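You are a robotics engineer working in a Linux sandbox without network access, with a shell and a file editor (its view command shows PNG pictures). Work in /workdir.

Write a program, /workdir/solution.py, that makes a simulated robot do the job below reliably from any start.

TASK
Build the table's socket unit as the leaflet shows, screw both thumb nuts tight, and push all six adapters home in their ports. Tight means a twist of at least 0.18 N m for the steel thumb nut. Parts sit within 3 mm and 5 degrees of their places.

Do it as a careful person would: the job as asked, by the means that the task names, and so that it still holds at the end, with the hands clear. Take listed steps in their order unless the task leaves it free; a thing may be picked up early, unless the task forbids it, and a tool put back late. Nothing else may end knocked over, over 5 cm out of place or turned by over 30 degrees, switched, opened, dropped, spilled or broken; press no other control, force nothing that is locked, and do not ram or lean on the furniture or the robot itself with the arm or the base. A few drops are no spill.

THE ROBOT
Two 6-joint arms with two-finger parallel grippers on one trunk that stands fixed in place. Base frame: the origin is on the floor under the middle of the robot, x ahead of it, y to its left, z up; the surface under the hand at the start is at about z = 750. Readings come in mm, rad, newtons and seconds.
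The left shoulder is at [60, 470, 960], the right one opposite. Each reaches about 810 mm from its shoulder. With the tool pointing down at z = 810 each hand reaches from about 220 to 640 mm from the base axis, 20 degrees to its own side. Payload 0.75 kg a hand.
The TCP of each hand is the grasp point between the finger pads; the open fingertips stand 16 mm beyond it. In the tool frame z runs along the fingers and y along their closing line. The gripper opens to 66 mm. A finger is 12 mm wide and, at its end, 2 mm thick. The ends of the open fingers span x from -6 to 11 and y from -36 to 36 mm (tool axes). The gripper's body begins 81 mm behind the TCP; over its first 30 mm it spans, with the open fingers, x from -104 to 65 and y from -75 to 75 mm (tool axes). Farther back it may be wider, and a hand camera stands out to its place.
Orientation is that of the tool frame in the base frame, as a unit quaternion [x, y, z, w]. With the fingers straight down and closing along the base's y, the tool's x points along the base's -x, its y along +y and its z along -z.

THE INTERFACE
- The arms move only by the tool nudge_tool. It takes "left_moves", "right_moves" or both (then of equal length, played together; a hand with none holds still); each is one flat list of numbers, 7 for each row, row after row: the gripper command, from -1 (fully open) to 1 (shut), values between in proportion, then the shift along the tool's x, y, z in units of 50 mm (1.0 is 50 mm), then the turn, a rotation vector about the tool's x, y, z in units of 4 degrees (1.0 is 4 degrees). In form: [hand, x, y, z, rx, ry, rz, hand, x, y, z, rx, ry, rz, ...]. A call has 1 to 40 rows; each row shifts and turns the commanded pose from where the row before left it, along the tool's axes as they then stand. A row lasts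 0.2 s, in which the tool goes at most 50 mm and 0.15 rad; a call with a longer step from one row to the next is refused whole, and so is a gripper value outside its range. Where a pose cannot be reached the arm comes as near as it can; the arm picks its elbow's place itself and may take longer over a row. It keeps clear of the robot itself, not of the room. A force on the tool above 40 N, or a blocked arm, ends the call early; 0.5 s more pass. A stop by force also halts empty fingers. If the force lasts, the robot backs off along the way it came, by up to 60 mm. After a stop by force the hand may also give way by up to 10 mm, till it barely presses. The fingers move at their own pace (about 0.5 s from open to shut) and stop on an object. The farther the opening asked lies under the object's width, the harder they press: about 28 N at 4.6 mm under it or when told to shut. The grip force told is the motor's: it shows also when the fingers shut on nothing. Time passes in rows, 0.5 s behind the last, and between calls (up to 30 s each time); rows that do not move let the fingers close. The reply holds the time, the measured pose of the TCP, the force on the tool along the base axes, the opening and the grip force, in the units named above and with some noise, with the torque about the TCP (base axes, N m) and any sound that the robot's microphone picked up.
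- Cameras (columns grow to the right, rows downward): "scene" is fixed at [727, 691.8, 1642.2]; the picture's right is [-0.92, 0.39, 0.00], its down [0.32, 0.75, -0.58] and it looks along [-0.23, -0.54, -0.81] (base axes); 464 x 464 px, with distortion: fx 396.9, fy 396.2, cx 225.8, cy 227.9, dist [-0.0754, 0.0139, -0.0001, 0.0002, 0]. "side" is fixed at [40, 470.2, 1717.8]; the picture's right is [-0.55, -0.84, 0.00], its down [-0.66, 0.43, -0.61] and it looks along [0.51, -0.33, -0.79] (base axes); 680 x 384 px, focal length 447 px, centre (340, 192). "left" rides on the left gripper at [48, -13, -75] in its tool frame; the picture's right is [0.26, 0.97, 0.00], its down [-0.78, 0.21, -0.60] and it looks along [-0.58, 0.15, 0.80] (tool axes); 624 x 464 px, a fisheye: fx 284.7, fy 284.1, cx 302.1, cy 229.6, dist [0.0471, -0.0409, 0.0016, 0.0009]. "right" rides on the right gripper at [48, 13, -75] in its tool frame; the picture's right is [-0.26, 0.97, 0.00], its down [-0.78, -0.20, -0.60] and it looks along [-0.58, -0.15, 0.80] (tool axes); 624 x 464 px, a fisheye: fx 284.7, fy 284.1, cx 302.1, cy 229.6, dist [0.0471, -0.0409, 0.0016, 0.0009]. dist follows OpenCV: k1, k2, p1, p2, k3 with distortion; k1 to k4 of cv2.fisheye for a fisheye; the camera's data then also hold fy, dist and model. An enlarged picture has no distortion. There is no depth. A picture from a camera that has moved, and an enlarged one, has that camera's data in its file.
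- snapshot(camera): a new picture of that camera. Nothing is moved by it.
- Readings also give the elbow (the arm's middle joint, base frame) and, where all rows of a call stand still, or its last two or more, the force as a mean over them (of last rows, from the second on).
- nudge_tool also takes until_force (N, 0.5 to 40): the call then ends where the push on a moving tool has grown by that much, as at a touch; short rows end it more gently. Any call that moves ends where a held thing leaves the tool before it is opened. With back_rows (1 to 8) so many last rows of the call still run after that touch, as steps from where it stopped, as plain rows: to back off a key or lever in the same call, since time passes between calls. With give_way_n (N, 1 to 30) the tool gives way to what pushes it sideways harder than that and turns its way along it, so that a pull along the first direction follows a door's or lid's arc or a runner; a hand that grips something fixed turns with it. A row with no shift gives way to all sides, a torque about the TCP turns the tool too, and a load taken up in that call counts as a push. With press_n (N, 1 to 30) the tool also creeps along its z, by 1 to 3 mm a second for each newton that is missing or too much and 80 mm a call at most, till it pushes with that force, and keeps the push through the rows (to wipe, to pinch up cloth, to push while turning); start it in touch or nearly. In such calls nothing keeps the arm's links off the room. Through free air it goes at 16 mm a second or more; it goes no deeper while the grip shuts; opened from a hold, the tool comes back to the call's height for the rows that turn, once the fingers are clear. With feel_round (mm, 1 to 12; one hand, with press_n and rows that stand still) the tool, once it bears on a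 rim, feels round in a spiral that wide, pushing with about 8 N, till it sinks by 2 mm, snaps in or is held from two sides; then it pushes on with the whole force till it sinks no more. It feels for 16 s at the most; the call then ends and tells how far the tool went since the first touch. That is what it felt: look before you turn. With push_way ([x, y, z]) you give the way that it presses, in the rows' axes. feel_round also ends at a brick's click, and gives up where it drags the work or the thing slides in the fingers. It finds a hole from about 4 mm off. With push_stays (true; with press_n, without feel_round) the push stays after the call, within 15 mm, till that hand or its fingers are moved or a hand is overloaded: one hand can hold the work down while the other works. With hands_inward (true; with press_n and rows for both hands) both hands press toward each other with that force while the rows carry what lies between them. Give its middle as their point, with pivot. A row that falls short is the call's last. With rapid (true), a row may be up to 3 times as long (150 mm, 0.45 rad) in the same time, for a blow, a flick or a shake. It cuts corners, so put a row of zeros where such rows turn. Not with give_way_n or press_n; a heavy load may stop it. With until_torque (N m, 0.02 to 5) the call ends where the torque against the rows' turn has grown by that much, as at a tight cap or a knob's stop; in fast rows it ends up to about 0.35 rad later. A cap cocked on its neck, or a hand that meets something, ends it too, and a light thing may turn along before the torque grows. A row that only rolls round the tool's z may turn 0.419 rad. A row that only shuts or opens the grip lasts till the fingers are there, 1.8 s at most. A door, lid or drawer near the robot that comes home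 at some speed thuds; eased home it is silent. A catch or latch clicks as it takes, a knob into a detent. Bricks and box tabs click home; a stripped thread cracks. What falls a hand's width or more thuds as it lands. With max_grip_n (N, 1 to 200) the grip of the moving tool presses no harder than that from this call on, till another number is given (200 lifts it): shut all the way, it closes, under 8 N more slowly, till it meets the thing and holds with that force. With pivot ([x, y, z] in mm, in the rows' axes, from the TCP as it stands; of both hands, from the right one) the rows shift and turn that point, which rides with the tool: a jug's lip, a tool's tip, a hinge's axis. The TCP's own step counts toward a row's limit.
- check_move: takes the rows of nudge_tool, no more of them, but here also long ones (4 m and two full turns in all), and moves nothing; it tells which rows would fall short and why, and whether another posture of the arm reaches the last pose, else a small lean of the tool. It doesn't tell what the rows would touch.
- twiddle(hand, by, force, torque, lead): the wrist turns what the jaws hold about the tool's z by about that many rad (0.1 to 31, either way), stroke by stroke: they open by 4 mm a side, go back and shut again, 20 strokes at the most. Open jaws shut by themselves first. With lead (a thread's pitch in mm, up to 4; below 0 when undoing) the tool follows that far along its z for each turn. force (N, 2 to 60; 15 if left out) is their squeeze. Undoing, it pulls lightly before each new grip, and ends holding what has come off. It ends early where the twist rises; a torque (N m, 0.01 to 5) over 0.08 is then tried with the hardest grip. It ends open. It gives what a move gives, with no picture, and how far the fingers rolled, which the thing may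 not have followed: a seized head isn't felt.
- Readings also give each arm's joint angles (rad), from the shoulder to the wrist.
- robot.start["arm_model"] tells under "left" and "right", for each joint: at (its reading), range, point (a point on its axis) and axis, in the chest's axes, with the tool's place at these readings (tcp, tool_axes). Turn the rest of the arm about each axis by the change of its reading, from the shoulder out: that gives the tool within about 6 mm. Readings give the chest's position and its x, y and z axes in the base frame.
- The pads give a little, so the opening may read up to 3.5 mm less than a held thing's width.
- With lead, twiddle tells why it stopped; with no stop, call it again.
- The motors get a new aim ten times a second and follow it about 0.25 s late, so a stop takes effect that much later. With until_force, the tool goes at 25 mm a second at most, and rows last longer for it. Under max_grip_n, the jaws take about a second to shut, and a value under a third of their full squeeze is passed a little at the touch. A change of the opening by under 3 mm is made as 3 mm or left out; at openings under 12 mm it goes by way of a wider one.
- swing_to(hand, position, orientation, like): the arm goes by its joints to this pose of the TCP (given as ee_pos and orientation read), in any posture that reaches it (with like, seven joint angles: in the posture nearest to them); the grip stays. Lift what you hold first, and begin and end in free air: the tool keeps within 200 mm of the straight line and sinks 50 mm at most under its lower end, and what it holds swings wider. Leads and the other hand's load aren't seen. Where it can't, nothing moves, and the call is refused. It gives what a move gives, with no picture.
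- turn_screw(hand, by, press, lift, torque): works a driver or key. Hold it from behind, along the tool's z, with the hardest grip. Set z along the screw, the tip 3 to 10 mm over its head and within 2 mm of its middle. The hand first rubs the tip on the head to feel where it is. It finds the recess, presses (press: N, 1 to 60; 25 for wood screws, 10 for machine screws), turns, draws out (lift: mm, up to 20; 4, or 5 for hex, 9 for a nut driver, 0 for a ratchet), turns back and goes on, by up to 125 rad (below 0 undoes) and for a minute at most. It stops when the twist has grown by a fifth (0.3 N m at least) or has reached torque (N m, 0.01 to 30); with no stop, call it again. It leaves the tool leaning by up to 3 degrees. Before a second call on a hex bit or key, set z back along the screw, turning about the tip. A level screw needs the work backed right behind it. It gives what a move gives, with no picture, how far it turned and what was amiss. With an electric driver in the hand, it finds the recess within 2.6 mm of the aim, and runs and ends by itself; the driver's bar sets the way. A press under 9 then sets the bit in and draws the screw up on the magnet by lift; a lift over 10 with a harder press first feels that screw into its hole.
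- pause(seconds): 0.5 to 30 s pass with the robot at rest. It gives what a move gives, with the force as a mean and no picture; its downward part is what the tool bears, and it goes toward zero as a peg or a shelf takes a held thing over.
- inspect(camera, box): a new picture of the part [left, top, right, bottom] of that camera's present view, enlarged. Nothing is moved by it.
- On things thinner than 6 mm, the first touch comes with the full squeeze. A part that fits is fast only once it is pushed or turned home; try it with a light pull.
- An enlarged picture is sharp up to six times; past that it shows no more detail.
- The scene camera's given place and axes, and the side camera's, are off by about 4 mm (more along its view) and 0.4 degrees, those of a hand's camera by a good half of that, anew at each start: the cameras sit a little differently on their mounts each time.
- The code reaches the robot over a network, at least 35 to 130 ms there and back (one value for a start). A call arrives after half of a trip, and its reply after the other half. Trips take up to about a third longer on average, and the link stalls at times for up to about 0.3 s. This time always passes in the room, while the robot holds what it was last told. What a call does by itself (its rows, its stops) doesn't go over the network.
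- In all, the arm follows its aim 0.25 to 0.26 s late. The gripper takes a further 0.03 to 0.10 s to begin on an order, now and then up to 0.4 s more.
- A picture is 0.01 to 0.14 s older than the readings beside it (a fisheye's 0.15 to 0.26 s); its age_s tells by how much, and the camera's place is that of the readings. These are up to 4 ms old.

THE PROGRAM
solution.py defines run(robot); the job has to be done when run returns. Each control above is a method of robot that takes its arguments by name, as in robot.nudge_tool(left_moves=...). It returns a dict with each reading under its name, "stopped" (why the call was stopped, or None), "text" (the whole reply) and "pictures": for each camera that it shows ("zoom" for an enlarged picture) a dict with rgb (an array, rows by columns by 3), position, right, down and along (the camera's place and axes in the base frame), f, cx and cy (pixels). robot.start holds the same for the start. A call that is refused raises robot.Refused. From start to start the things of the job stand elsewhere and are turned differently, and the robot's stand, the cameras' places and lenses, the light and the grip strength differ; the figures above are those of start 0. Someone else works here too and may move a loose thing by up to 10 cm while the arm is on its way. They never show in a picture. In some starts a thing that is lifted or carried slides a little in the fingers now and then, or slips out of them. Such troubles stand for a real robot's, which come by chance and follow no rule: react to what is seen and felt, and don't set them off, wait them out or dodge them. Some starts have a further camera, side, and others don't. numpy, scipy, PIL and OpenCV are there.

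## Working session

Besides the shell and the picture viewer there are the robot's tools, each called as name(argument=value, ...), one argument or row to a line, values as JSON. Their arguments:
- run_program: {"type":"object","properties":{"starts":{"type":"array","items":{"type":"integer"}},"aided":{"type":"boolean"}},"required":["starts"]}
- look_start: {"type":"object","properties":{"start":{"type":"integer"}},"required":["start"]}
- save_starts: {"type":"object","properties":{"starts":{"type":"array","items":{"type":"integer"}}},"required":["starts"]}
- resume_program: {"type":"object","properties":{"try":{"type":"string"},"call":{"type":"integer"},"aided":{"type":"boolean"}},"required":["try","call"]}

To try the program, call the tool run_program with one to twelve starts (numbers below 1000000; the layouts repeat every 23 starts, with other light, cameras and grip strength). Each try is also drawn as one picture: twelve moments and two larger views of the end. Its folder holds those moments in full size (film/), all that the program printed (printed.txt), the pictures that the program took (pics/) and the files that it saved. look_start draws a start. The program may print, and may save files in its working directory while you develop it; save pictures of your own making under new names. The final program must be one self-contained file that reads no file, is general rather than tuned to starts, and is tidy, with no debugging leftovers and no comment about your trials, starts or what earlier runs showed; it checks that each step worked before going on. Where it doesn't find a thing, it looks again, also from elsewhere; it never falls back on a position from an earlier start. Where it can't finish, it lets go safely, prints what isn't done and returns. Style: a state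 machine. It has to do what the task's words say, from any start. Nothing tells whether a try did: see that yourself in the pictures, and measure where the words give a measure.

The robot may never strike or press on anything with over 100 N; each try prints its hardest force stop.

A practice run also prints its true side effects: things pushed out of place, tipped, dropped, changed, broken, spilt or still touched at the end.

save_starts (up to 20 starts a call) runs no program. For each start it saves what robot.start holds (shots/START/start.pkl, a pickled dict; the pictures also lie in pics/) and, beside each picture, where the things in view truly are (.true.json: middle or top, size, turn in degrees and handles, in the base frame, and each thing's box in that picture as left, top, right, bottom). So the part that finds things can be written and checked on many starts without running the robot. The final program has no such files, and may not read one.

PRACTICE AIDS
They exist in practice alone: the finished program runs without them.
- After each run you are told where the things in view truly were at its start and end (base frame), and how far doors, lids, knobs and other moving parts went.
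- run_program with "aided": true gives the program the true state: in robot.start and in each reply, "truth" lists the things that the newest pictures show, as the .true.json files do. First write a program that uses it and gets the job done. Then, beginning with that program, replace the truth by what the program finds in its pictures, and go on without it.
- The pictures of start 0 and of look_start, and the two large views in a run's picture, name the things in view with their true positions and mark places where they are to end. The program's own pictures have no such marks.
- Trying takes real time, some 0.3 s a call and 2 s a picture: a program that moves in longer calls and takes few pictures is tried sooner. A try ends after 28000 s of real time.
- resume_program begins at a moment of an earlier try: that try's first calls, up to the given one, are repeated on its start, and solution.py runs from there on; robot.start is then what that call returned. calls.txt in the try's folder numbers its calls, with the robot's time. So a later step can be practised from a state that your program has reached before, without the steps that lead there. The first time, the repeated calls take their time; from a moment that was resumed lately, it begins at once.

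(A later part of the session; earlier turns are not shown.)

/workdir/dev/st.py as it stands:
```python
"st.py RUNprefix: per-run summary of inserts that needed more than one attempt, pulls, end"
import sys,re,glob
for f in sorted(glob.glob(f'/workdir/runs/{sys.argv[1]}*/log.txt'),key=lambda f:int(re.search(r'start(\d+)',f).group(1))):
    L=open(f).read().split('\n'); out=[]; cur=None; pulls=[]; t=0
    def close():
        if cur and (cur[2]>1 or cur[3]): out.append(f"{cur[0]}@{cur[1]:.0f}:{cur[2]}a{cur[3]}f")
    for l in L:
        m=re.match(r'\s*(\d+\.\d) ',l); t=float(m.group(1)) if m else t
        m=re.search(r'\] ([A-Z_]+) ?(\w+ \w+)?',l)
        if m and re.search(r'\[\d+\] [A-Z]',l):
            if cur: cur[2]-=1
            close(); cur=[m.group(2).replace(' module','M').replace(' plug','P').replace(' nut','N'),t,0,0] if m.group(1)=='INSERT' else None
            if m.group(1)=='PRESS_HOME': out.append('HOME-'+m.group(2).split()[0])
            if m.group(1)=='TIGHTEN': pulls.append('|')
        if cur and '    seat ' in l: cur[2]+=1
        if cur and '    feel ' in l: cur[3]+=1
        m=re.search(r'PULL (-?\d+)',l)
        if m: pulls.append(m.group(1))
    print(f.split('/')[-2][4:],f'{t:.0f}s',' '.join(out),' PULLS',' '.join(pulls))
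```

run_program(
  starts=[104,105,106,107,108,109,110,111,112,113,114,122],
  aided=true,
)

```text
start 104: the program ran to its end; ended at 1753 s after 1081 calls; force stops 0; side effects: none; picture: runs/032_start104/film.png
truly, at the start (base frame, mm): switch module middle [682.0, 429.0, 772.0], turned -165.0 degrees; mains module middle [420.0, 445.0, 776.0], turned -90.0 degrees; mains module middle [418.0, 238.0, 771.0], turned -108.0 degrees; data module middle [600.0, 460.0, 776.0], turned -90.0 degrees; video module middle [392.0, 73.0, 771.0], turned 38.0 degrees; network module middle [370.0, 160.0, 771.0], turned 133.0 degrees; audio module middle [600.0, 405.0, 776.0], turned -90.0 degrees; socket hood middle [617.0, 101.0, 760.0], turned -86.0 degrees; charger middle [493.0, -321.0, 761.0], turned 113.0 degrees; charger middle [395.0, -79.0, 763.0], turned 24.0 degrees; memory stick middle [500.0, -155.0, 790.0], turned -90.0 degrees; video receiver middle [555.0, -245.0, 795.0], turned -90.0 degrees; network adapter middle [605.0, -245.0, 788.0], turned -90.0 degrees; audio receiver middle [555.0, -155.0, 786.0], turned -90.0 degrees; steel thumb nut middle [391.0, 17.0, 758.0], turned -83.0 degrees; steel thumb nut middle [420.0, -240.0, 766.0], turned -90.0 degrees
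truly, at the end (base frame, mm): switch module middle [514.0, 209.0, 780.0], turned 90.0 degrees; mains module middle [514.0, 170.0, 779.0], turned 89.0 degrees; mains module middle [513.0, 121.0, 779.0], turned 89.0 degrees; data module middle [513.0, 81.0, 779.0], turned -90.0 degrees; video module middle [512.0, 50.0, 779.0], turned 89.0 degrees; network module middle [512.0, 20.0, 779.0], turned -91.0 degrees; audio module middle [512.0, -11.0, 779.0], turned -91.0 degrees; socket hood middle [512.0, 98.0, 783.0], turned -91.0 degrees; charger middle [514.0, 170.0, 812.0], turned 89.0 degrees; charger middle [513.0, 120.0, 812.0], turned 89.0 degrees; memory stick middle [513.0, 81.0, 815.0], turned -90.0 degrees; video receiver middle [512.0, 50.0, 821.0], turned -89.0 degrees; network adapter middle [512.0, 20.0, 814.0], turned -91.0 degrees; audio receiver middle [512.0, -11.0, 811.0], turned -91.0 degrees; steel thumb nut middle [514.0, 241.0, 801.0], turned -21.0 degrees; steel thumb nut middle [512.0, -43.0, 801.0], turned 93.0 degrees

start 105: the program ran to its end; ended at 1209 s after 796 calls; force stops 0; side effects: none; picture: runs/032_start105/film.png
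truly, at the start (base frame, mm): switch module middle [603.0, 430.0, 772.0], turned -97.0 degrees; mains module middle [420.0, 345.0, 776.0], turned -90.0 degrees; mains module middle [510.0, 255.0, 776.0], turned -90.0 degrees; data module middle [600.0, 360.0, 776.0], turned -90.0 degrees; video module middle [474.0, 421.0, 771.0], turned -149.0 degrees; network module middle [773.0, 333.0, 771.0], turned -48.0 degrees; audio module middle [600.0, 305.0, 776.0], turned -90.0 degrees; socket hood middle [608.0, 5.0, 760.0], turned -89.0 degrees; charger middle [721.0, -308.0, 761.0], turned -77.0 degrees; charger middle [391.0, -385.0, 769.0], turned 59.0 degrees; memory stick middle [500.0, -255.0, 790.0], turned -90.0 degrees; video receiver middle [555.0, -345.0, 795.0], turned -90.0 degrees; network adapter middle [605.0, -345.0, 788.0], turned -90.0 degrees; audio receiver middle [555.0, -255.0, 786.0], turned -90.0 degrees; steel thumb nut middle [448.0, -289.0, 766.0], turned -124.0 degrees; steel thumb nut middle [420.0, -340.0, 766.0], turned -90.0 degrees
truly, at the end (base frame, mm): switch module middle [603.0, 430.0, 772.0], turned -97.0 degrees; mains module middle [420.0, 345.0, 776.0], turned -90.0 degrees; mains module middle [510.0, 255.0, 776.0], turned -90.0 degrees; data module middle [600.0, 360.0, 776.0], turned -90.0 degrees; video module middle [474.0, 421.0, 771.0], turned -149.0 degrees; network module middle [773.0, 333.0, 771.0], turned -48.0 degrees; audio module middle [600.0, 305.0, 776.0], turned -90.0 degrees; socket hood middle [608.0, 5.0, 760.0], turned -89.0 degrees; charger middle [721.0, -308.0, 761.0], turned -77.0 degrees; charger middle [391.0, -385.0, 769.0], turned 59.0 degrees; memory stick middle [500.0, -255.0,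 790.0], turned -90.0 degrees; video receiver middle [555.0, -345.0, 795.0], turned -90.0 degrees; network adapter middle [605.0, -345.0, 788.0], turned -90.0 degrees; audio receiver middle [555.0, -255.0, 786.0], turned -90.0 degrees; steel thumb nut middle [448.0, -289.0, 766.0], turned -124.0 degrees; steel thumb nut middle [420.0, -340.0, 766.0], turned -90.0 degrees

start 106: the program ran to its end; ended at 2913 s after 1712 calls; force stops 1, the hardest at 40 N; side effects: none; picture: runs/032_start106/film.png
truly, at the start (base frame, mm): switch module middle [650.0, 350.0, 777.0], turned -90.0 degrees; mains module middle [470.0, 445.0, 776.0], turned -90.0 degrees; mains module middle [458.0, 159.0, 771.0], turned -30.0 degrees; data module middle [650.0, 460.0, 776.0], turned -90.0 degrees; video module middle [736.0, 393.0, 771.0], turned 36.0 degrees; network module middle [623.0, 524.0, 771.0], turned 95.0 degrees; audio module middle [650.0, 405.0, 776.0], turned -90.0 degrees; socket hood middle [665.0, 100.0, 760.0], turned -90.0 degrees; charger middle [455.0, 53.0, 761.0], turned 128.0 degrees; charger middle [538.0, -324.0, 761.0], turned 96.0 degrees; memory stick middle [550.0, -155.0, 790.0], turned -90.0 degrees; video receiver middle [605.0, -245.0, 795.0], turned -90.0 degrees; network adapter middle [655.0, -245.0, 788.0], turned -90.0 degrees; audio receiver middle [605.0, -155.0, 786.0], turned -90.0 degrees; steel thumb nut middle [436.0, -52.0, 758.0], turned 179.0 degrees; steel thumb nut middle [470.0, -240.0, 766.0], turned -90.0 degrees
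truly, at the end (base frame, mm): switch module middle [567.0, 210.0, 780.0], turned -90.0 degrees; mains module middle [566.0, 170.0, 779.0], turned -90.0 degrees; mains module middle [566.0, 121.0, 779.0], turned -90.0 degrees; data module middle [567.0, 81.0, 779.0], turned -90.0 degrees; video module middle [567.0, 50.0, 779.0], turned -90.0 degrees; network module middle [567.0, 20.0, 779.0], turned 90.0 degrees; audio module middle [567.0, -11.0, 779.0], turned 90.0 degrees; socket hood middle [566.0, 100.0, 783.0], turned -90.0 degrees; charger middle [566.0, 170.0, 812.0], turned 90.0 degrees; charger middle [566.0, 122.0, 812.0], turned 90.0 degrees; memory stick middle [567.0, 81.0, 816.0], turned -90.0 degrees; video receiver middle [567.0, 50.0, 821.0], turned -90.0 degrees; network adapter middle [567.0, 20.0, 814.0], turned -90.0 degrees; audio receiver middle [567.0, -12.0, 811.0], turned -85.0 degrees; steel thumb nut middle [567.0, -43.0, 801.0], turned 10.0 degrees; steel thumb nut middle [566.0, 242.0, 801.0], turned -17.0 degrees

start 107: the program ran to its end; ended at 1628 s after 999 calls; force stops 0; side effects: none; picture: runs/032_start107/film.png
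truly, at the start (base frame, mm): switch module middle [406.0, 22.0, 772.0], turned 122.0 degrees; mains module middle [420.0, 295.0, 776.0], turned -90.0 degrees; mains module middle [727.0, 247.0, 771.0], turned 139.0 degrees; data module middle [600.0, 310.0, 776.0], turned -90.0 degrees; video module middle [559.0, 142.0, 771.0], turned -91.0 degrees; network module middle [510.0, 300.0, 776.0], turned -90.0 degrees; audio module middle [600.0, 255.0, 776.0], turned -90.0 degrees; socket hood middle [607.0, -64.0, 760.0], turned -90.0 degrees; charger middle [420.0, -212.0, 761.0], turned -96.0 degrees; charger middle [374.0, -119.0, 761.0], turned 21.0 degrees; memory stick middle [500.0, -305.0, 790.0], turned -90.0 degrees; video receiver middle [555.0, -395.0, 795.0], turned -90.0 degrees; network adapter middle [605.0, -395.0, 788.0], turned -90.0 degrees; audio receiver middle [555.0, -305.0, 786.0], turned -90.0 degrees; steel thumb nut middle [665.0, -379.0, 758.0], turned 0.0 degrees; steel thumb nut middle [420.0, -390.0, 766.0], turned -90.0 degrees
truly, at the end (base frame, mm): switch module middle [516.0, 59.0, 780.0], turned 89.0 degrees; mains module middle [516.0, 20.0, 779.0], turned 89.0 degrees; mains module middle [515.0, -29.0, 779.0], turned 89.0 degrees; data module middle [514.0, -69.0, 779.0], turned -90.0 degrees; video module middle [514.0, -100.0, 779.0], turned -90.0 degrees; network module middle [514.0, -131.0, 779.0], turned -90.0 degrees; audio module middle [514.0, -162.0, 779.0], turned -90.0 degrees; socket hood middle [515.0, -52.0, 783.0], turned -91.0 degrees; charger middle [516.0, 20.0, 812.0], turned 89.0 degrees; charger middle [515.0, -29.0, 812.0], turned 89.0 degrees; memory stick middle [514.0, -69.0, 815.0], turned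 -91.0 degrees; video receiver middle [514.0, -100.0, 820.0], turned -90.0 degrees; network adapter middle [514.0, -131.0, 813.0], turned -91.0 degrees; audio receiver middle [514.0, -162.0, 811.0], turned -91.0 degrees; steel thumb nut middle [514.0, -193.0, 801.0], turned 51.0 degrees; steel thumb nut middle [516.0, 91.0, 801.0], turned 179.0 degrees

start 108: the program ran to its end; ended at 1711 s after 1032 calls; force stops 0; side effects: none; picture: runs/032_start108/film.png
truly, at the start (base frame, mm): switch module middle [400.0, 418.0, 772.0], turned 44.0 degrees; mains module middle [420.0, 345.0, 776.0], turned -90.0 degrees; mains module middle [736.0, 297.0, 771.0], turned -150.0 degrees; data module middle [600.0, 360.0, 776.0], turned -90.0 degrees; video module middle [383.0, 180.0, 771.0], turned 77.0 degrees; network module middle [394.0, 107.0, 771.0], turned 25.0 degrees; audio module middle [600.0, 305.0, 776.0], turned -90.0 degrees; socket hood middle [615.0, 0.0, 760.0], turned -90.0 degrees; charger middle [486.0, -411.0, 761.0], turned -94.0 degrees; charger middle [738.0, -294.0, 761.0], turned -146.0 degrees; memory stick middle [500.0, -255.0, 790.0], turned -90.0 degrees; video receiver middle [555.0, -345.0, 795.0], turned -90.0 degrees; network adapter middle [605.0, -345.0, 788.0], turned -90.0 degrees; audio receiver middle [555.0, -255.0, 786.0], turned -90.0 degrees; steel thumb nut middle [416.0, -129.0, 758.0], turned -146.0 degrees; steel thumb nut middle [420.0, -340.0, 766.0], turned -90.0 degrees
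truly, at the end (base frame, mm): switch module middle [516.0, 110.0, 780.0], turned 90.0 degrees; mains module middle [516.0, 71.0, 779.0], turned 90.0 degrees; mains module middle [516.0, 22.0, 779.0], turned 90.0 degrees; data module middle [516.0, -18.0, 779.0], turned -90.0 degrees; video module middle [516.0, -48.0, 779.0], turned 90.0 degrees; network module middle [516.0, -79.0, 779.0], turned 90.0 degrees; audio module middle [516.0, -110.0, 779.0], turned 90.0 degrees; socket hood middle [516.0, 1.0, 783.0], turned -90.0 degrees; charger middle [516.0, 72.0, 812.0], turned 90.0 degrees; charger middle [516.0, 22.0, 812.0], turned 90.0 degrees; memory stick middle [516.0, -18.0, 815.0], turned -90.0 degrees; video receiver middle [516.0, -48.0, 820.0], turned -90.0 degrees; network adapter middle [516.0, -79.0, 814.0], turned -90.0 degrees; audio receiver middle [516.0, -110.0, 811.0], turned -90.0 degrees; steel thumb nut middle [516.0, -142.0, 801.0], turned 7.0 degrees; steel thumb nut middle [516.0, 143.0, 801.0], turned -60.0 degrees

start 109: the program ran to its end; ended at 1670 s after 1019 calls; force stops 0; side effects: none; picture: runs/032_start109/film.png
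truly, at the start (base frame, mm): switch module middle [568.0, 416.0, 772.0], turned -99.0 degrees; mains module middle [420.0, 345.0, 776.0], turned -90.0 degrees; mains module middle [401.0, 32.0, 771.0], turned -56.0 degrees; data module middle [600.0, 360.0, 776.0], turned -90.0 degrees; video module middle [378.0, 143.0, 771.0], turned 130.0 degrees; network module middle [691.0, 361.0, 771.0], turned 45.0 degrees; audio module middle [600.0, 305.0, 776.0], turned -90.0 degrees; socket hood middle [621.0, 13.0, 760.0], turned -90.0 degrees; charger middle [711.0, -355.0, 761.0], turned -134.0 degrees; charger middle [372.0, -157.0, 761.0], turned -178.0 degrees; memory stick middle [500.0, -255.0, 790.0], turned -90.0 degrees; video receiver middle [555.0, -345.0, 795.0], turned -90.0 degrees; network adapter middle [605.0, -345.0, 788.0], turned -90.0 degrees; audio receiver middle [555.0, -255.0, 786.0], turned -90.0 degrees; steel thumb nut middle [413.0, -66.0, 758.0], turned 113.0 degrees; steel thumb nut middle [420.0, -340.0, 766.0], turned -90.0 degrees
truly, at the end (base frame, mm): switch module middle [514.0, 110.0, 780.0], turned 90.0 degrees; mains module middle [514.0, 70.0, 779.0], turned 90.0 degrees; mains module middle [514.0, 21.0, 779.0], turned 90.0 degrees; data module middle [515.0, -18.0, 779.0], turned -90.0 degrees; video module middle [514.0, -50.0, 779.0], turned 90.0 degrees; network module middle [514.0, -80.0, 779.0], turned 90.0 degrees; audio module middle [514.0, -111.0, 779.0], turned -90.0 degrees; socket hood middle [515.0, -1.0, 783.0], turned -90.0 degrees; charger middle [514.0, 70.0, 812.0], turned 90.0 degrees; charger middle [514.0, 21.0, 812.0], turned 90.0 degrees; memory stick middle [515.0, -19.0, 815.0], turned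 -90.0 degrees; video receiver middle [514.0, -50.0, 820.0], turned -90.0 degrees; network adapter middle [514.0, -80.0, 813.0], turned -90.0 degrees; audio receiver middle [514.0, -111.0, 811.0], turned -91.0 degrees; steel thumb nut middle [514.0, 142.0, 801.0], turned 82.0 degrees; steel thumb nut middle [514.0, -143.0, 801.0], turned 108.0 degrees

start 110: the program ran to its end; ended at 1700 s after 1005 calls; force stops 0; side effects: none; picture: runs/032_start110/film.png
truly, at the start (base frame, mm): switch module middle [425.0, 65.0, 772.0], turned 95.0 degrees; mains module middle [420.0, 345.0, 776.0], turned -90.0 degrees; mains module middle [690.0, 260.0, 771.0], turned -92.0 degrees; data module middle [600.0, 360.0, 776.0], turned -90.0 degrees; video module middle [382.0, -46.0, 771.0], turned 110.0 degrees; network module middle [744.0, 385.0, 771.0], turned -172.0 degrees; audio module middle [600.0, 305.0, 776.0], turned -90.0 degrees; socket hood middle [621.0, 30.0, 760.0], turned -89.0 degrees; charger middle [509.0, -414.0, 761.0], turned -91.0 degrees; charger middle [746.0, -339.0, 761.0], turned -66.0 degrees; memory stick middle [500.0, -255.0, 790.0], turned -90.0 degrees; video receiver middle [555.0, -345.0, 795.0], turned -90.0 degrees; network adapter middle [605.0, -345.0, 788.0], turned -90.0 degrees; audio receiver middle [555.0, -255.0, 786.0], turned -90.0 degrees; steel thumb nut middle [391.0, -98.0, 758.0], turned -103.0 degrees; steel thumb nut middle [420.0, -340.0, 766.0], turned -90.0 degrees
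truly, at the end (base frame, mm): switch module middle [515.0, 110.0, 780.0], turned 89.0 degrees; mains module middle [515.0, 71.0, 779.0], turned 89.0 degrees; mains module middle [514.0, 21.0, 779.0], turned -91.0 degrees; data module middle [514.0, -19.0, 779.0], turned -91.0 degrees; video module middle [514.0, -49.0, 779.0], turned 89.0 degrees; network module middle [513.0, -80.0, 779.0], turned 89.0 degrees; audio module middle [513.0, -111.0, 779.0], turned -91.0 degrees; socket hood middle [513.0, -1.0, 783.0], turned -91.0 degrees; charger middle [515.0, 71.0, 812.0], turned 89.0 degrees; charger middle [514.0, 21.0, 812.0], turned 89.0 degrees; memory stick middle [514.0, -19.0, 815.0], turned -91.0 degrees; video receiver middle [514.0, -49.0, 820.0], turned -90.0 degrees; network adapter middle [513.0, -80.0, 814.0], turned -91.0 degrees; audio receiver middle [513.0, -111.0, 811.0], turned -91.0 degrees; steel thumb nut middle [515.0, 142.0, 801.0], turned 175.0 degrees; steel thumb nut middle [513.0, -143.0, 801.0], turned -33.0 degrees

start 111: the program ran to its end; ended at 1868 s after 1158 calls; force stops 1, the hardest at 40 N; side effects: none; picture: runs/032_start111/film.png
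truly, at the start (base frame, mm): switch module middle [389.0, 162.0, 772.0], turned -97.0 degrees; mains module middle [420.0, 345.0, 776.0], turned -90.0 degrees; mains module middle [696.0, 310.0, 771.0], turned -67.0 degrees; data module middle [600.0, 360.0, 776.0], turned -90.0 degrees; video module middle [568.0, 416.0, 771.0], turned 92.0 degrees; network module middle [510.0, 350.0, 776.0], turned -90.0 degrees; audio module middle [600.0, 305.0, 776.0], turned -90.0 degrees; socket hood middle [615.0, 0.0, 760.0], turned -90.0 degrees; charger middle [689.0, -288.0, 761.0], turned -171.0 degrees; charger middle [390.0, 28.0, 761.0], turned -137.0 degrees; memory stick middle [500.0, -255.0, 790.0], turned -90.0 degrees; video receiver middle [555.0, -345.0, 795.0], turned -90.0 degrees; network adapter middle [605.0, -345.0, 788.0], turned -90.0 degrees; audio receiver middle [555.0, -255.0, 786.0], turned -90.0 degrees; steel thumb nut middle [700.0, -405.0, 758.0], turned 155.0 degrees; steel thumb nut middle [420.0, -340.0, 766.0], turned -90.0 degrees
truly, at the end (base frame, mm): switch module middle [491.0, 115.0, 780.0], turned 95.0 degrees; mains module middle [494.0, 75.0, 779.0], turned 95.0 degrees; mains module middle [498.0, 27.0, 779.0], turned -85.0 degrees; data module middle [502.0, -13.0, 779.0], turned -85.0 degrees; video module middle [504.0, -44.0, 779.0], turned 95.0 degrees; network module middle [507.0, -74.0, 779.0], turned -85.0 degrees; audio module middle [509.0, -105.0, 779.0], turned -85.0 degrees; socket hood middle [500.0, 4.0, 783.0], turned -85.0 degrees; charger middle [291.0, 85.0, 761.0], turned 133.0 degrees; charger middle [390.0, 28.0, 761.0], turned -137.0 degrees; memory stick middle [498.0, -256.0, 790.0], turned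 -90.0 degrees; video receiver middle [553.0, -345.0, 795.0], turned -90.0 degrees; network adapter middle [603.0, -346.0, 788.0], turned -90.0 degrees; audio receiver middle [553.0, -256.0, 786.0], turned -90.0 degrees; steel thumb nut middle [488.0, 147.0, 806.0], turned 117.0 degrees; steel thumb nut middle [512.0, -136.0, 801.0], turned 69.0 degrees

start 112: the program ran to its end; ended at 1529 s after 958 calls; force stops 0; side effects: none; picture: runs/032_start112/film.png
truly, at the start (base frame, mm): switch module middle [600.0, 200.0, 777.0], turned -90.0 degrees; mains module middle [420.0, 295.0, 776.0], turned -90.0 degrees; mains module middle [540.0, 364.0, 771.0], turned -89.0 degrees; data module middle [600.0, 310.0, 776.0], turned -90.0 degrees; video module middle [401.0, 63.0, 771.0], turned -8.0 degrees; network module middle [744.0, 211.0, 771.0], turned 104.0 degrees; audio module middle [600.0, 255.0, 776.0], turned -90.0 degrees; socket hood middle [625.0, -51.0, 760.0], turned -88.0 degrees; charger middle [398.0, -300.0, 769.0], turned -165.0 degrees; charger middle [383.0, -449.0, 765.0], turned -178.0 degrees; memory stick middle [503.0, -301.0, 790.0], turned -91.0 degrees; video receiver middle [557.0, -392.0, 795.0], turned -91.0 degrees; network adapter middle [607.0, -393.0, 788.0], turned -91.0 degrees; audio receiver middle [558.0, -302.0, 786.0], turned -91.0 degrees; steel thumb nut middle [423.0, -205.0, 758.0], turned -128.0 degrees; steel thumb nut middle [422.0, -385.0, 766.0], turned -91.0 degrees
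truly, at the end (base frame, mm): switch module middle [515.0, 60.0, 780.0], turned -91.0 degrees; mains module middle [515.0, 20.0, 779.0], turned 89.0 degrees; mains module middle [514.0, -29.0, 779.0], turned -91.0 degrees; data module middle [513.0, -69.0, 779.0], turned -91.0 degrees; video module middle [513.0, -100.0, 779.0], turned 89.0 degrees; network module middle [513.0, -130.0, 779.0], turned 89.0 degrees; audio module middle [512.0, -161.0, 779.0], turned -91.0 degrees; socket hood middle [513.0, -51.0, 783.0], turned -91.0 degrees; charger middle [515.0, 20.0, 812.0], turned 89.0 degrees; charger middle [514.0, -29.0, 812.0], turned 89.0 degrees; memory stick middle [513.0, -69.0, 815.0], turned -90.0 degrees; video receiver middle [514.0, -99.0, 821.0], turned -91.0 degrees; network adapter middle [513.0, -131.0, 814.0], turned -91.0 degrees; audio receiver middle [512.0, -161.0, 811.0], turned -91.0 degrees; steel thumb nut middle [512.0, -193.0, 801.0], turned 0.0 degrees; steel thumb nut middle [515.0, 92.0, 801.0], turned -150.0 degrees

start 113: the program ran to its end; ended at 1701 s after 1082 calls; force stops 0; side effects: none; picture: runs/032_start113/film.png
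truly, at the start (base frame, mm): switch module middle [600.0, 250.0, 777.0], turned -90.0 degrees; mains module middle [420.0, 345.0, 776.0], turned -90.0 degrees; mains module middle [384.0, 158.0, 771.0], turned 94.0 degrees; data module middle [600.0, 360.0, 776.0], turned -90.0 degrees; video module middle [381.0, -85.0, 771.0], turned -104.0 degrees; network module middle [688.0, 309.0, 771.0], turned -95.0 degrees; audio module middle [600.0, 305.0, 776.0], turned -90.0 degrees; socket hood middle [613.0, 5.0, 760.0], turned -89.0 degrees; charger middle [540.0, -441.0, 761.0], turned -128.0 degrees; charger middle [719.0, -350.0, 761.0], turned -2.0 degrees; memory stick middle [500.0, -255.0, 790.0], turned -90.0 degrees; video receiver middle [555.0, -345.0, 795.0], turned -90.0 degrees; network adapter middle [605.0, -345.0, 788.0], turned -90.0 degrees; audio receiver middle [555.0, -255.0, 786.0], turned -90.0 degrees; steel thumb nut middle [384.0, -414.0, 758.0], turned -71.0 degrees; steel thumb nut middle [420.0, -340.0, 766.0], turned -90.0 degrees
truly, at the end (base frame, mm): switch module middle [515.0, 110.0, 780.0], turned -90.0 degrees; mains module middle [516.0, 71.0, 779.0], turned 90.0 degrees; mains module middle [515.0, 21.0, 779.0], turned -90.0 degrees; data module middle [516.0, -18.0, 779.0], turned -90.0 degrees; video module middle [515.0, -49.0, 779.0], turned -90.0 degrees; network module middle [515.0, -80.0, 779.0], turned -90.0 degrees; audio module middle [515.0, -111.0, 779.0], turned -90.0 degrees; socket hood middle [515.0, 0.0, 783.0], turned -90.0 degrees; charger middle [516.0, 71.0, 812.0], turned 90.0 degrees; charger middle [515.0, 21.0, 812.0], turned 90.0 degrees; memory stick middle [516.0, -19.0, 815.0], turned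 -91.0 degrees; video receiver middle [515.0, -49.0, 820.0], turned -91.0 degrees; network adapter middle [515.0, -80.0, 814.0], turned -90.0 degrees; audio receiver middle [515.0, -111.0, 811.0], turned -90.0 degrees; steel thumb nut middle [515.0, -143.0, 801.0], turned 11.0 degrees; steel thumb nut middle [515.0, 142.0, 801.0], turned -52.0 degrees

start 114: the program ran to its end; ended at 1668 s after 1035 calls; force stops 0; side effects: none; picture: runs/032_start114/film.png
truly, at the start (base frame, mm): switch module middle [750.0, 297.0, 772.0], turned 180.0 degrees; mains module middle [420.0, 345.0, 776.0], turned -90.0 degrees; mains module middle [510.0, 255.0, 776.0], turned -90.0 degrees; data module middle [600.0, 360.0, 776.0], turned -90.0 degrees; video module middle [443.0, 414.0, 771.0], turned -105.0 degrees; network module middle [629.0, 424.0, 771.0], turned 36.0 degrees; audio module middle [600.0, 305.0, 776.0], turned -90.0 degrees; socket hood middle [615.0, 0.0, 760.0], turned -90.0 degrees; charger middle [373.0, -393.0, 766.0], turned -178.0 degrees; charger middle [394.0, -160.0, 761.0], turned 87.0 degrees; memory stick middle [500.0, -255.0, 790.0], turned -90.0 degrees; video receiver middle [555.0, -345.0, 795.0], turned -90.0 degrees; network adapter middle [605.0, -345.0, 788.0], turned -90.0 degrees; audio receiver middle [555.0, -255.0, 786.0], turned -90.0 degrees; steel thumb nut middle [373.0, -66.0, 758.0], turned 13.0 degrees; steel thumb nut middle [420.0, -340.0, 766.0], turned -90.0 degrees
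truly, at the end (base frame, mm): switch module middle [514.0, 109.0, 780.0], turned 89.0 degrees; mains module middle [515.0, 70.0, 779.0], turned 89.0 degrees; mains module middle [514.0, 21.0, 779.0], turned -90.0 degrees; data module middle [514.0, -19.0, 779.0], turned -91.0 degrees; video module middle [513.0, -50.0, 779.0], turned 89.0 degrees; network module middle [513.0, -81.0, 779.0], turned 89.0 degrees; audio module middle [513.0, -111.0, 779.0], turned -91.0 degrees; socket hood middle [514.0, -1.0, 783.0], turned -91.0 degrees; charger middle [515.0, 70.0, 812.0], turned 89.0 degrees; charger middle [514.0, 21.0, 812.0], turned 90.0 degrees; memory stick middle [514.0, -19.0, 816.0], turned -91.0 degrees; video receiver middle [513.0, -50.0, 820.0], turned -91.0 degrees; network adapter middle [513.0, -81.0, 813.0], turned -91.0 degrees; audio receiver middle [512.0, -111.0, 811.0], turned -91.0 degrees; steel thumb nut middle [515.0, 141.0, 801.0], turned -4.0 degrees; steel thumb nut middle [512.0, -143.0, 801.0], turned -76.0 degrees

start 122: the program ran to its end; ended at 1828 s after 1059 calls; force stops 0; side effects: none; picture: runs/032_start122/film.png
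truly, at the start (base frame, mm): switch module middle [724.0, 253.0, 772.0], turned -34.0 degrees; mains module middle [420.0, 345.0, 776.0], turned -90.0 degrees; mains module middle [510.0, 255.0, 776.0], turned -90.0 degrees; data module middle [600.0, 360.0, 776.0], turned -90.0 degrees; video module middle [370.0, 68.0, 771.0], turned -85.0 degrees; network module middle [724.0, 390.0, 771.0], turned 54.0 degrees; audio module middle [600.0, 305.0, 776.0], turned -90.0 degrees; socket hood middle [610.0, -1.0, 760.0], turned -91.0 degrees; charger middle [579.0, -183.0, 767.0], turned -178.0 degrees; charger middle [744.0, -365.0, 761.0], turned -17.0 degrees; memory stick middle [500.0, -255.0, 790.0], turned -90.0 degrees; video receiver middle [555.0, -345.0, 795.0], turned -90.0 degrees; network adapter middle [605.0, -345.0, 788.0], turned -90.0 degrees; audio receiver middle [555.0, -255.0, 786.0], turned -90.0 degrees; steel thumb nut middle [725.0, -273.0, 758.0], turned 92.0 degrees; steel thumb nut middle [420.0, -340.0, 766.0], turned -90.0 degrees
truly, at the end (base frame, mm): switch module middle [515.0, 111.0, 780.0], turned -90.0 degrees; mains module middle [515.0, 72.0, 779.0], turned 90.0 degrees; mains module middle [515.0, 23.0, 779.0], turned -90.0 degrees; data module middle [515.0, -17.0, 779.0], turned -90.0 degrees; video module middle [515.0, -48.0, 779.0], turned -90.0 degrees; network module middle [515.0, -79.0, 779.0], turned 90.0 degrees; audio module middle [515.0, -110.0, 779.0], turned -90.0 degrees; socket hood middle [514.0, 1.0, 783.0], turned -90.0 degrees; charger middle [515.0, 72.0, 812.0], turned 90.0 degrees; charger middle [515.0, 23.0, 812.0], turned 90.0 degrees; memory stick middle [515.0, -17.0, 816.0], turned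 -89.0 degrees; video receiver middle [515.0, -48.0, 821.0], turned -90.0 degrees; network adapter middle [515.0, -79.0, 814.0], turned -90.0 degrees; audio receiver middle [515.0, -110.0, 811.0], turned -90.0 degrees; steel thumb nut middle [515.0, 143.0, 801.0], turned -25.0 degrees; steel thumb nut middle [516.0, -142.0, 801.0], turned -49.0 degrees
```

```bash
cd /workdir; python3 dev/st.py 032; grep -c TROUBLE runs/032*/log.txt | tr '\n' ' '; echo; for s in 104 107 108 109 110 112 113 114 122; do grep TROUBLE runs/032_start$s/log.txt | sed "s/^/$s /" | cut -c1-130; done; echo; grep -v "^ *[0-9.]*     #\|crept\|stroke" runs/032_start105/log.txt | cut -c1-150 | head -40
```

```text
start104 1753s blackM@170:3a3f blackM@271:1a1f orangeM@511:1a1f grey hood@589:1a1f rightN@651:1a1f leftN@1025:2a1f blueP@1576:1a1f yellowP@1675:1a1f  PULLS | 26 29 | 29 37
start105 1209s   PULLS 
start106 2913s blackM@193:1a1f blueM@362:1a1f greenM@435:3a3f yellowM@594:1a2f orangeM@758:1a1f orangeM@824:1a2f orangeM@961:1a2f orangeM@1030:1a2f orangeM@1100:1a2f orangeM@1285:1a1f leftN@2017:1a1f blueP@2580:2a0f greenP@2705:1a1f orangeP@2860:1a1f  PULLS | 17 17 22 20 | 26 21
start107 1628s redM@250:2a0f blueM@296:1a1f yellowM@443:2a2f rightN@678:1a1f leftN@1022:1a1f  PULLS | 31 28 | 4 19 28
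start108 1711s whiteM@211:1a1f blueM@334:1a1f greenM@378:1a1f yellowM@424:1a1f orangeM@512:1a1f rightN@678:1a1f leftN@1067:1a1f  PULLS | 27 28 | 29 19
start109 1670s redM@230:1a2f greenM@382:1a1f yellowM@466:2a1f orangeM@560:1a1f rightN@695:1a1f leftN@1060:1a1f blueP@1496:1a1f greenP@1541:2a0f  PULLS | 23 28 | 28 31
start110 1700s blueM@301:2a0f yellowM@430:1a1f orangeM@507:1a1f  PULLS | 29 29 | 25 25
start111 1868s whiteM@202:1a1f blueM@308:2a0f greenM@354:1a1f whiteP@1295:3a4f whiteP@1384:4a2f whiteP@1509:1a1f whiteP@1616:2a1f whiteP@1671:3a0f whiteP@1761:3a3f  PULLS | 24 28 | 26 32
start112 1529s redM@236:2a1f yellowM@452:1a1f orangeM@540:1a1f grey hood@623:1a1f  PULLS | 25 35 | 27 29
start113 1701s blueM@323:1a1f greenM@365:1a1f yellowM@434:1a1f rightN@620:1a1f leftN@1012:1a1f orangeP@1650:1a1f  PULLS | 27 27 | 14 3 24 29
start114 1668s greenM@315:1a1f yellowM@445:2a1f yellowM@515:1a1f blueP@1500:1a1f  PULLS | 24 26 | 30 24
start122 1828s blackM@172:1a1f redM@256:1a1f blueM@297:1a1f yellowM@419:1a1f orangeM@495:1a1f leftN@1094:1a1f blueP@1593:2a1f greenP@1665:2a1f orangeP@1771:1a1f  PULLS | 26 27 | 30 38
runs/032_start104/log.txt:2 runs/032_start105/log.txt:3 runs/032_start106/log.txt:11 runs/032_start107/log.txt:1 runs/032_start108/log.txt:1 runs/032_start109/log.txt:1 runs/032_start110/log.txt:3 runs/032_start111/log.txt:13 runs/032_start112/log.txt:0 runs/032_start113/log.txt:3 runs/032_start114/log.txt:5 runs/032_start122/log.txt:4 
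104  268.2   TROUBLE the black module doesn't go in
104 1389.7   TROUBLE the white plug couldn't be fitted as it was held
107  147.7   TROUBLE the black module isn't where it was
108  537.8   TROUBLE the orange module has shifted in the fingers
109  272.7   TROUBLE the red module doesn't go all the way in
110  556.8   TROUBLE the fingers missed the grey hood
110  609.4   TROUBLE the grey hood has left the fingers
110 1037.1   TROUBLE the left nut needs another grasp
113  953.0   TROUBLE the left nut has left the fingers
113 1470.0   TROUBLE stopped in row 1 (right hand): the held thing left the tool; the commanded pose is now the measured one
113 1470.0   TROUBLE the red plug has left the fingers
114  383.8   TROUBLE the yellow module isn't where it was
114  408.9   TROUBLE the fingers didn't get round the yellow module
114  419.2   TROUBLE the fingers didn't get round the yellow module
114  431.2   TROUBLE the fingers didn't get round the yellow module
114  486.5   TROUBLE the yellow module has shifted in the fingers
122 1002.6   TROUBLE the left nut needs another grasp
122 1005.9   TROUBLE no way was found to handle the left nut
122 1024.0   TROUBLE the left nut needs another grasp
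122 1027.3   TROUBLE no way was found to handle the left nut

   0.0 [0] CALIBRATE  
  62.0 [24] SURVEY  
  67.6   identify blue [ 504.21 -232.7 ] -> ['blue plug']
  67.6   identify green [ 575.51 -340.41] -> ['green plug']
  67.6   identify yellow [ 631.59 -338.16] -> ['yellow plug']
  67.6   identify orange [ 570.26 -232.47] -> ['orange plug']
  67.6   identify orange [ 304.5  -609.29] -> []
  67.6   identify grey [ 391.91 -568.03] -> []
  67.6   identify black [ 408.44 -460.78] -> []
  67.6   identify black [ 554.78 -320.51] -> []
  67.6   identify white [ 733.75 -296.98] -> ['white plug']
  67.6   identify white [ 603.27 -420.5 ] -> []
  67.6   identify steel [ 453.19 -280.06] -> ['right nut']
  67.6   identify steel [ 508.86 -341.2 ] -> []
  67.6   identify steel [ 620.54 -241.92] -> []
  67.6   view right [ 532. -321. 1066.] missing ['black module', 'white module', 'red module', 'blue module', 'green module', 'yellow module', 'orange
  85.0   identify red [513.52 255.54] -> ['red module']
  85.0   identify blue [610.17 372.41] -> ['blue module']
  85.0   identify green [470.9  435.18] -> ['green module']
  85.0   identify yellow [791.11 345.88] -> ['yellow module']
  85.0   identify orange [611.22 312.  ] -> ['orange module']
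  85.0   identify grey [436.37 528.5 ] -> []
  85.0   identify grey [607.65 105.15] -> []
  85.0   identify black [598.2  345.03] -> []
  85.0   identify black [503.4  296.83] -> []
  85.0   identify white [409.2  353.22] -> ['white module']
  85.0   view left [ 476.  336. 1064.] missing ['black module', 'grey hood', 'left nut', 'red plug']
  96.0   identify grey [592.08 534.07] -> []
  96.0   identify grey [574.95 245.14] -> []
  96.0   identify black [594.14 344.98] -> []
  96.0   identify black [505.18 299.11] -> []
  96.0   identify steel [616.02 433.33] -> []
  96.0   view left [ 614.  314. 1072.] missing ['black module', 'grey hood', 'left nut', 'red plug']
 103.1   identify grey [599.22  98.36] -> ['grey hood']
 103.1   identify black [ 606.   -208.46] -> []
 103.1   identify black [ 504.44 -210.33] -> []
 103.1   view left [ 537.   21. 1036.] missing ['black module', 'left nut', 'red plug']
 112.8   identify red [ 406.39 -371.38] -> ['red plug']
 112.8   identify black [ 412.84 -478.41] -> []
 112.8   identify steel [ 429.35 -319.19] -> ['left nut']
```

```bash
cd /workdir; grep "black module sup" runs/032_start105/log.txt | grep "switch" | cut -c1-150 | head -30; grep "identify black" runs/032_start105/log.txt | awk '{print $4,$5,$6}' | tr -d '[]' | awk '{printf "(%d,%d) ",$1,$2}' | cut -c1-1500; echo; grep " view " runs/032_start105/log.txt | cut -c1-50 | head -24
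```

```text
 177.6     #72 black module sup 0.76 n 82 moved [-9.88 15.22  0.71] [ 0.1 -0.2 84.3] TRUE switch module [603.0, 430.0, 772.0] y-97.0 t0
 177.6     #72 black module sup 0.93 n 54 moved [-11.9   -2.05  20.8 ] [71.7 65.1 65.1] TRUE switch module [603.0, 430.0, 772.0] y-97.0 t0
 370.6     #159 black module sup 0.90 n 96 moved [-3.89 27.27  2.02] [ 0.1  0.3 84.3] TRUE switch module [603.0, 430.0, 772.0] y-97.0 t0
 461.2     #201 black module sup 0.86 n 91 moved [-5.13 26.83  1.33] [ 0.   0.1 84.3] TRUE switch module [603.0, 430.0, 772.0] y-97.0 t0
 550.5     #243 black module sup 0.85 n 88 moved [-5.08 26.83  1.43] [ 0.   0.  84.3] TRUE switch module [603.0, 430.0, 772.0] y-97.0 t0
 640.1     #285 black module sup 0.88 n 94 moved [-3.24 27.41  0.99] [ 0.1  0.  84.3] TRUE switch module [603.0, 430.0, 772.0] y-97.0 t0
 730.8     #327 black module sup 0.87 n 91 moved [-3.91 26.72  1.58] [ 0.1  0.1 84.3] TRUE switch module [603.0, 430.0, 772.0] y-97.0 t0
 820.9     #369 black module sup 0.84 n 90 moved [-4.82 27.37  0.41] [ 0.1 -0.2 84.2] TRUE switch module [603.0, 430.0, 772.0] y-97.0 t0
 820.9     #369 black module sup 0.71 n 84 moved [ -2.58  20.65 -11.91] [ 4.2 90.2 -4.5] TRUE switch module [603.0, 430.0, 772.0] y-97.0 t0
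 910.8     #411 black module sup 0.84 n 91 moved [-5.17 26.25  1.39] [ 0.1  0.  84.3] TRUE switch module [603.0, 430.0, 772.0] y-97.0 t0
 910.8     #411 black module sup 0.59 n 71 moved [ 17.35  -2.86 -10.56] [ 68.7  69.7 -68.8] TRUE switch module [603.0, 430.0, 772.0] y-97.0 t0
1000.2     #452 black module sup 0.87 n 96 moved [-3.21 28.53  1.33] [ 0.1  0.1 84.2] TRUE switch module [603.0, 430.0, 772.0] y-97.0 t0
1089.7     #494 black module sup 0.86 n 94 moved [-4.74 27.7   1.72] [ 0.   0.1 84.2] TRUE switch module [603.0, 430.0, 772.0] y-97.0 t0
1178.7     #536 black module sup 0.88 n 96 moved [-4.14 27.63  1.7 ] [ 0.   0.1 84.3] TRUE switch module [603.0, 430.0, 772.0] y-97.0 t0
(408,-460) (554,-320) (598,345) (503,296) (594,344) (505,299) (606,-208) (504,-210) (412,-478) (503,-288) (590,-248) (482,-211) (417,-452) (611,337) (267,613) (415,393) (284,-609) (426,-506) (238,-610) (286,-609) (595,-376) (588,-272) (412,462) (611,417) (396,595) (524,-207) (425,-566) (504,292) (600,338) (595,341) (504,296) (720,238) (573,117) (416,-521) (429,-471) (455,-458) (586,-245) (614,335) (610,177) (263,613) (413,393) (601,-205) (500,-207) (864,-330) (705,-459) (532,-161) (604,-258) (596,-377) (630,-306) (605,-200) (552,-201) (430,-475) (683,-475) (529,-326) (453,-355) (599,338) (503,290) (595,341) (506,296) (478,-263) (481,-357) (415,-524) (429,-472) (747,-563) (515,-267) (614,335) (608,177) (506,294) (600,338) (720,239) (385,348) (604,405) (387,599) (419,-458) (251,-610) (281,-609) (426,-510) (598,-376) (595,-276) (239,-610) (317,-610) (529,-327) (456,-357) (504,291) (600,338) (595,341) (506,296) (478,-263) (481,-358) (416,-516) (428,-474) (748,-564) (513,-269) (613,334) (610,177) (506,294) (600,338) (720,238) (384,350) (606,405) (392,597) (417,-458) (252,-610) (289,-609) (427,-510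) (597,-376) (630,-307) (239,-610) (320,-610) (529,-326) (453,-355) (504,291) (600,338) (594,341) (506,296) (479,-263) (481,-359) (414,-520) (428,-470) (748,-562) (515,-267) (614,335) (610,178) (506,294) (600,338) (720,238) (384,354) (605,405) (393,597) (419,-457) (254,-610) (289,-609) (732,-470) (590,-376) (589,-272) (238,-610) (302,-609) (531,-329) (454,-354) (503,291) (600,338) (594,34

  67.6   view right [ 532. -321. 1066.] missing ['
  85.0   view left [ 476.  336. 1064.] missing ['b
  96.0   view left [ 614.  314. 1072.] missing ['b
 103.1   view left [ 537.   21. 1036.] missing ['b
 112.8   view right [ 478. -572. 1066.] missing ['
 121.3   view right [ 636. -359. 1043.] missing ['
 131.3   view right [ 460.  -77. 1070.] missing ['
 139.7   view left [ 589.  419. 1042.] missing ['b
 144.3   view left [ 522.  501. 1037.] missing ['b
 153.0   view right [ 615. -461. 1058.] missing ['
 157.9   view right [ 457. -423. 1046.] missing ['
 162.3   view right [ 687. -340.  992.] missing ['
 168.0   view right [ 284.   24. 1060.] missing ['
 177.6   view left [ 583.  500. 1042.] missing ['b
 223.9   view right [ 605. -263. 1082.] missing ['
 231.9   view left [ 472.  332. 1066.] missing ['b
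 237.1   view left [ 615.  312. 1073.] missing ['b
 242.1   view left [ 397.   97. 1057.] missing ['b
 249.1   view right [ 541. -438. 1065.] missing ['
 253.1   view right [ 614. -314. 1072.] missing ['
 261.1   view left [ 592.  419. 1044.] missing ['b
 266.1   view left [ 520.  503. 1040.] missing ['b
 271.5   view left [ 538.   20. 1044.] missing ['b
 279.2   view right [ 424. -376. 1044.] missing ['
```

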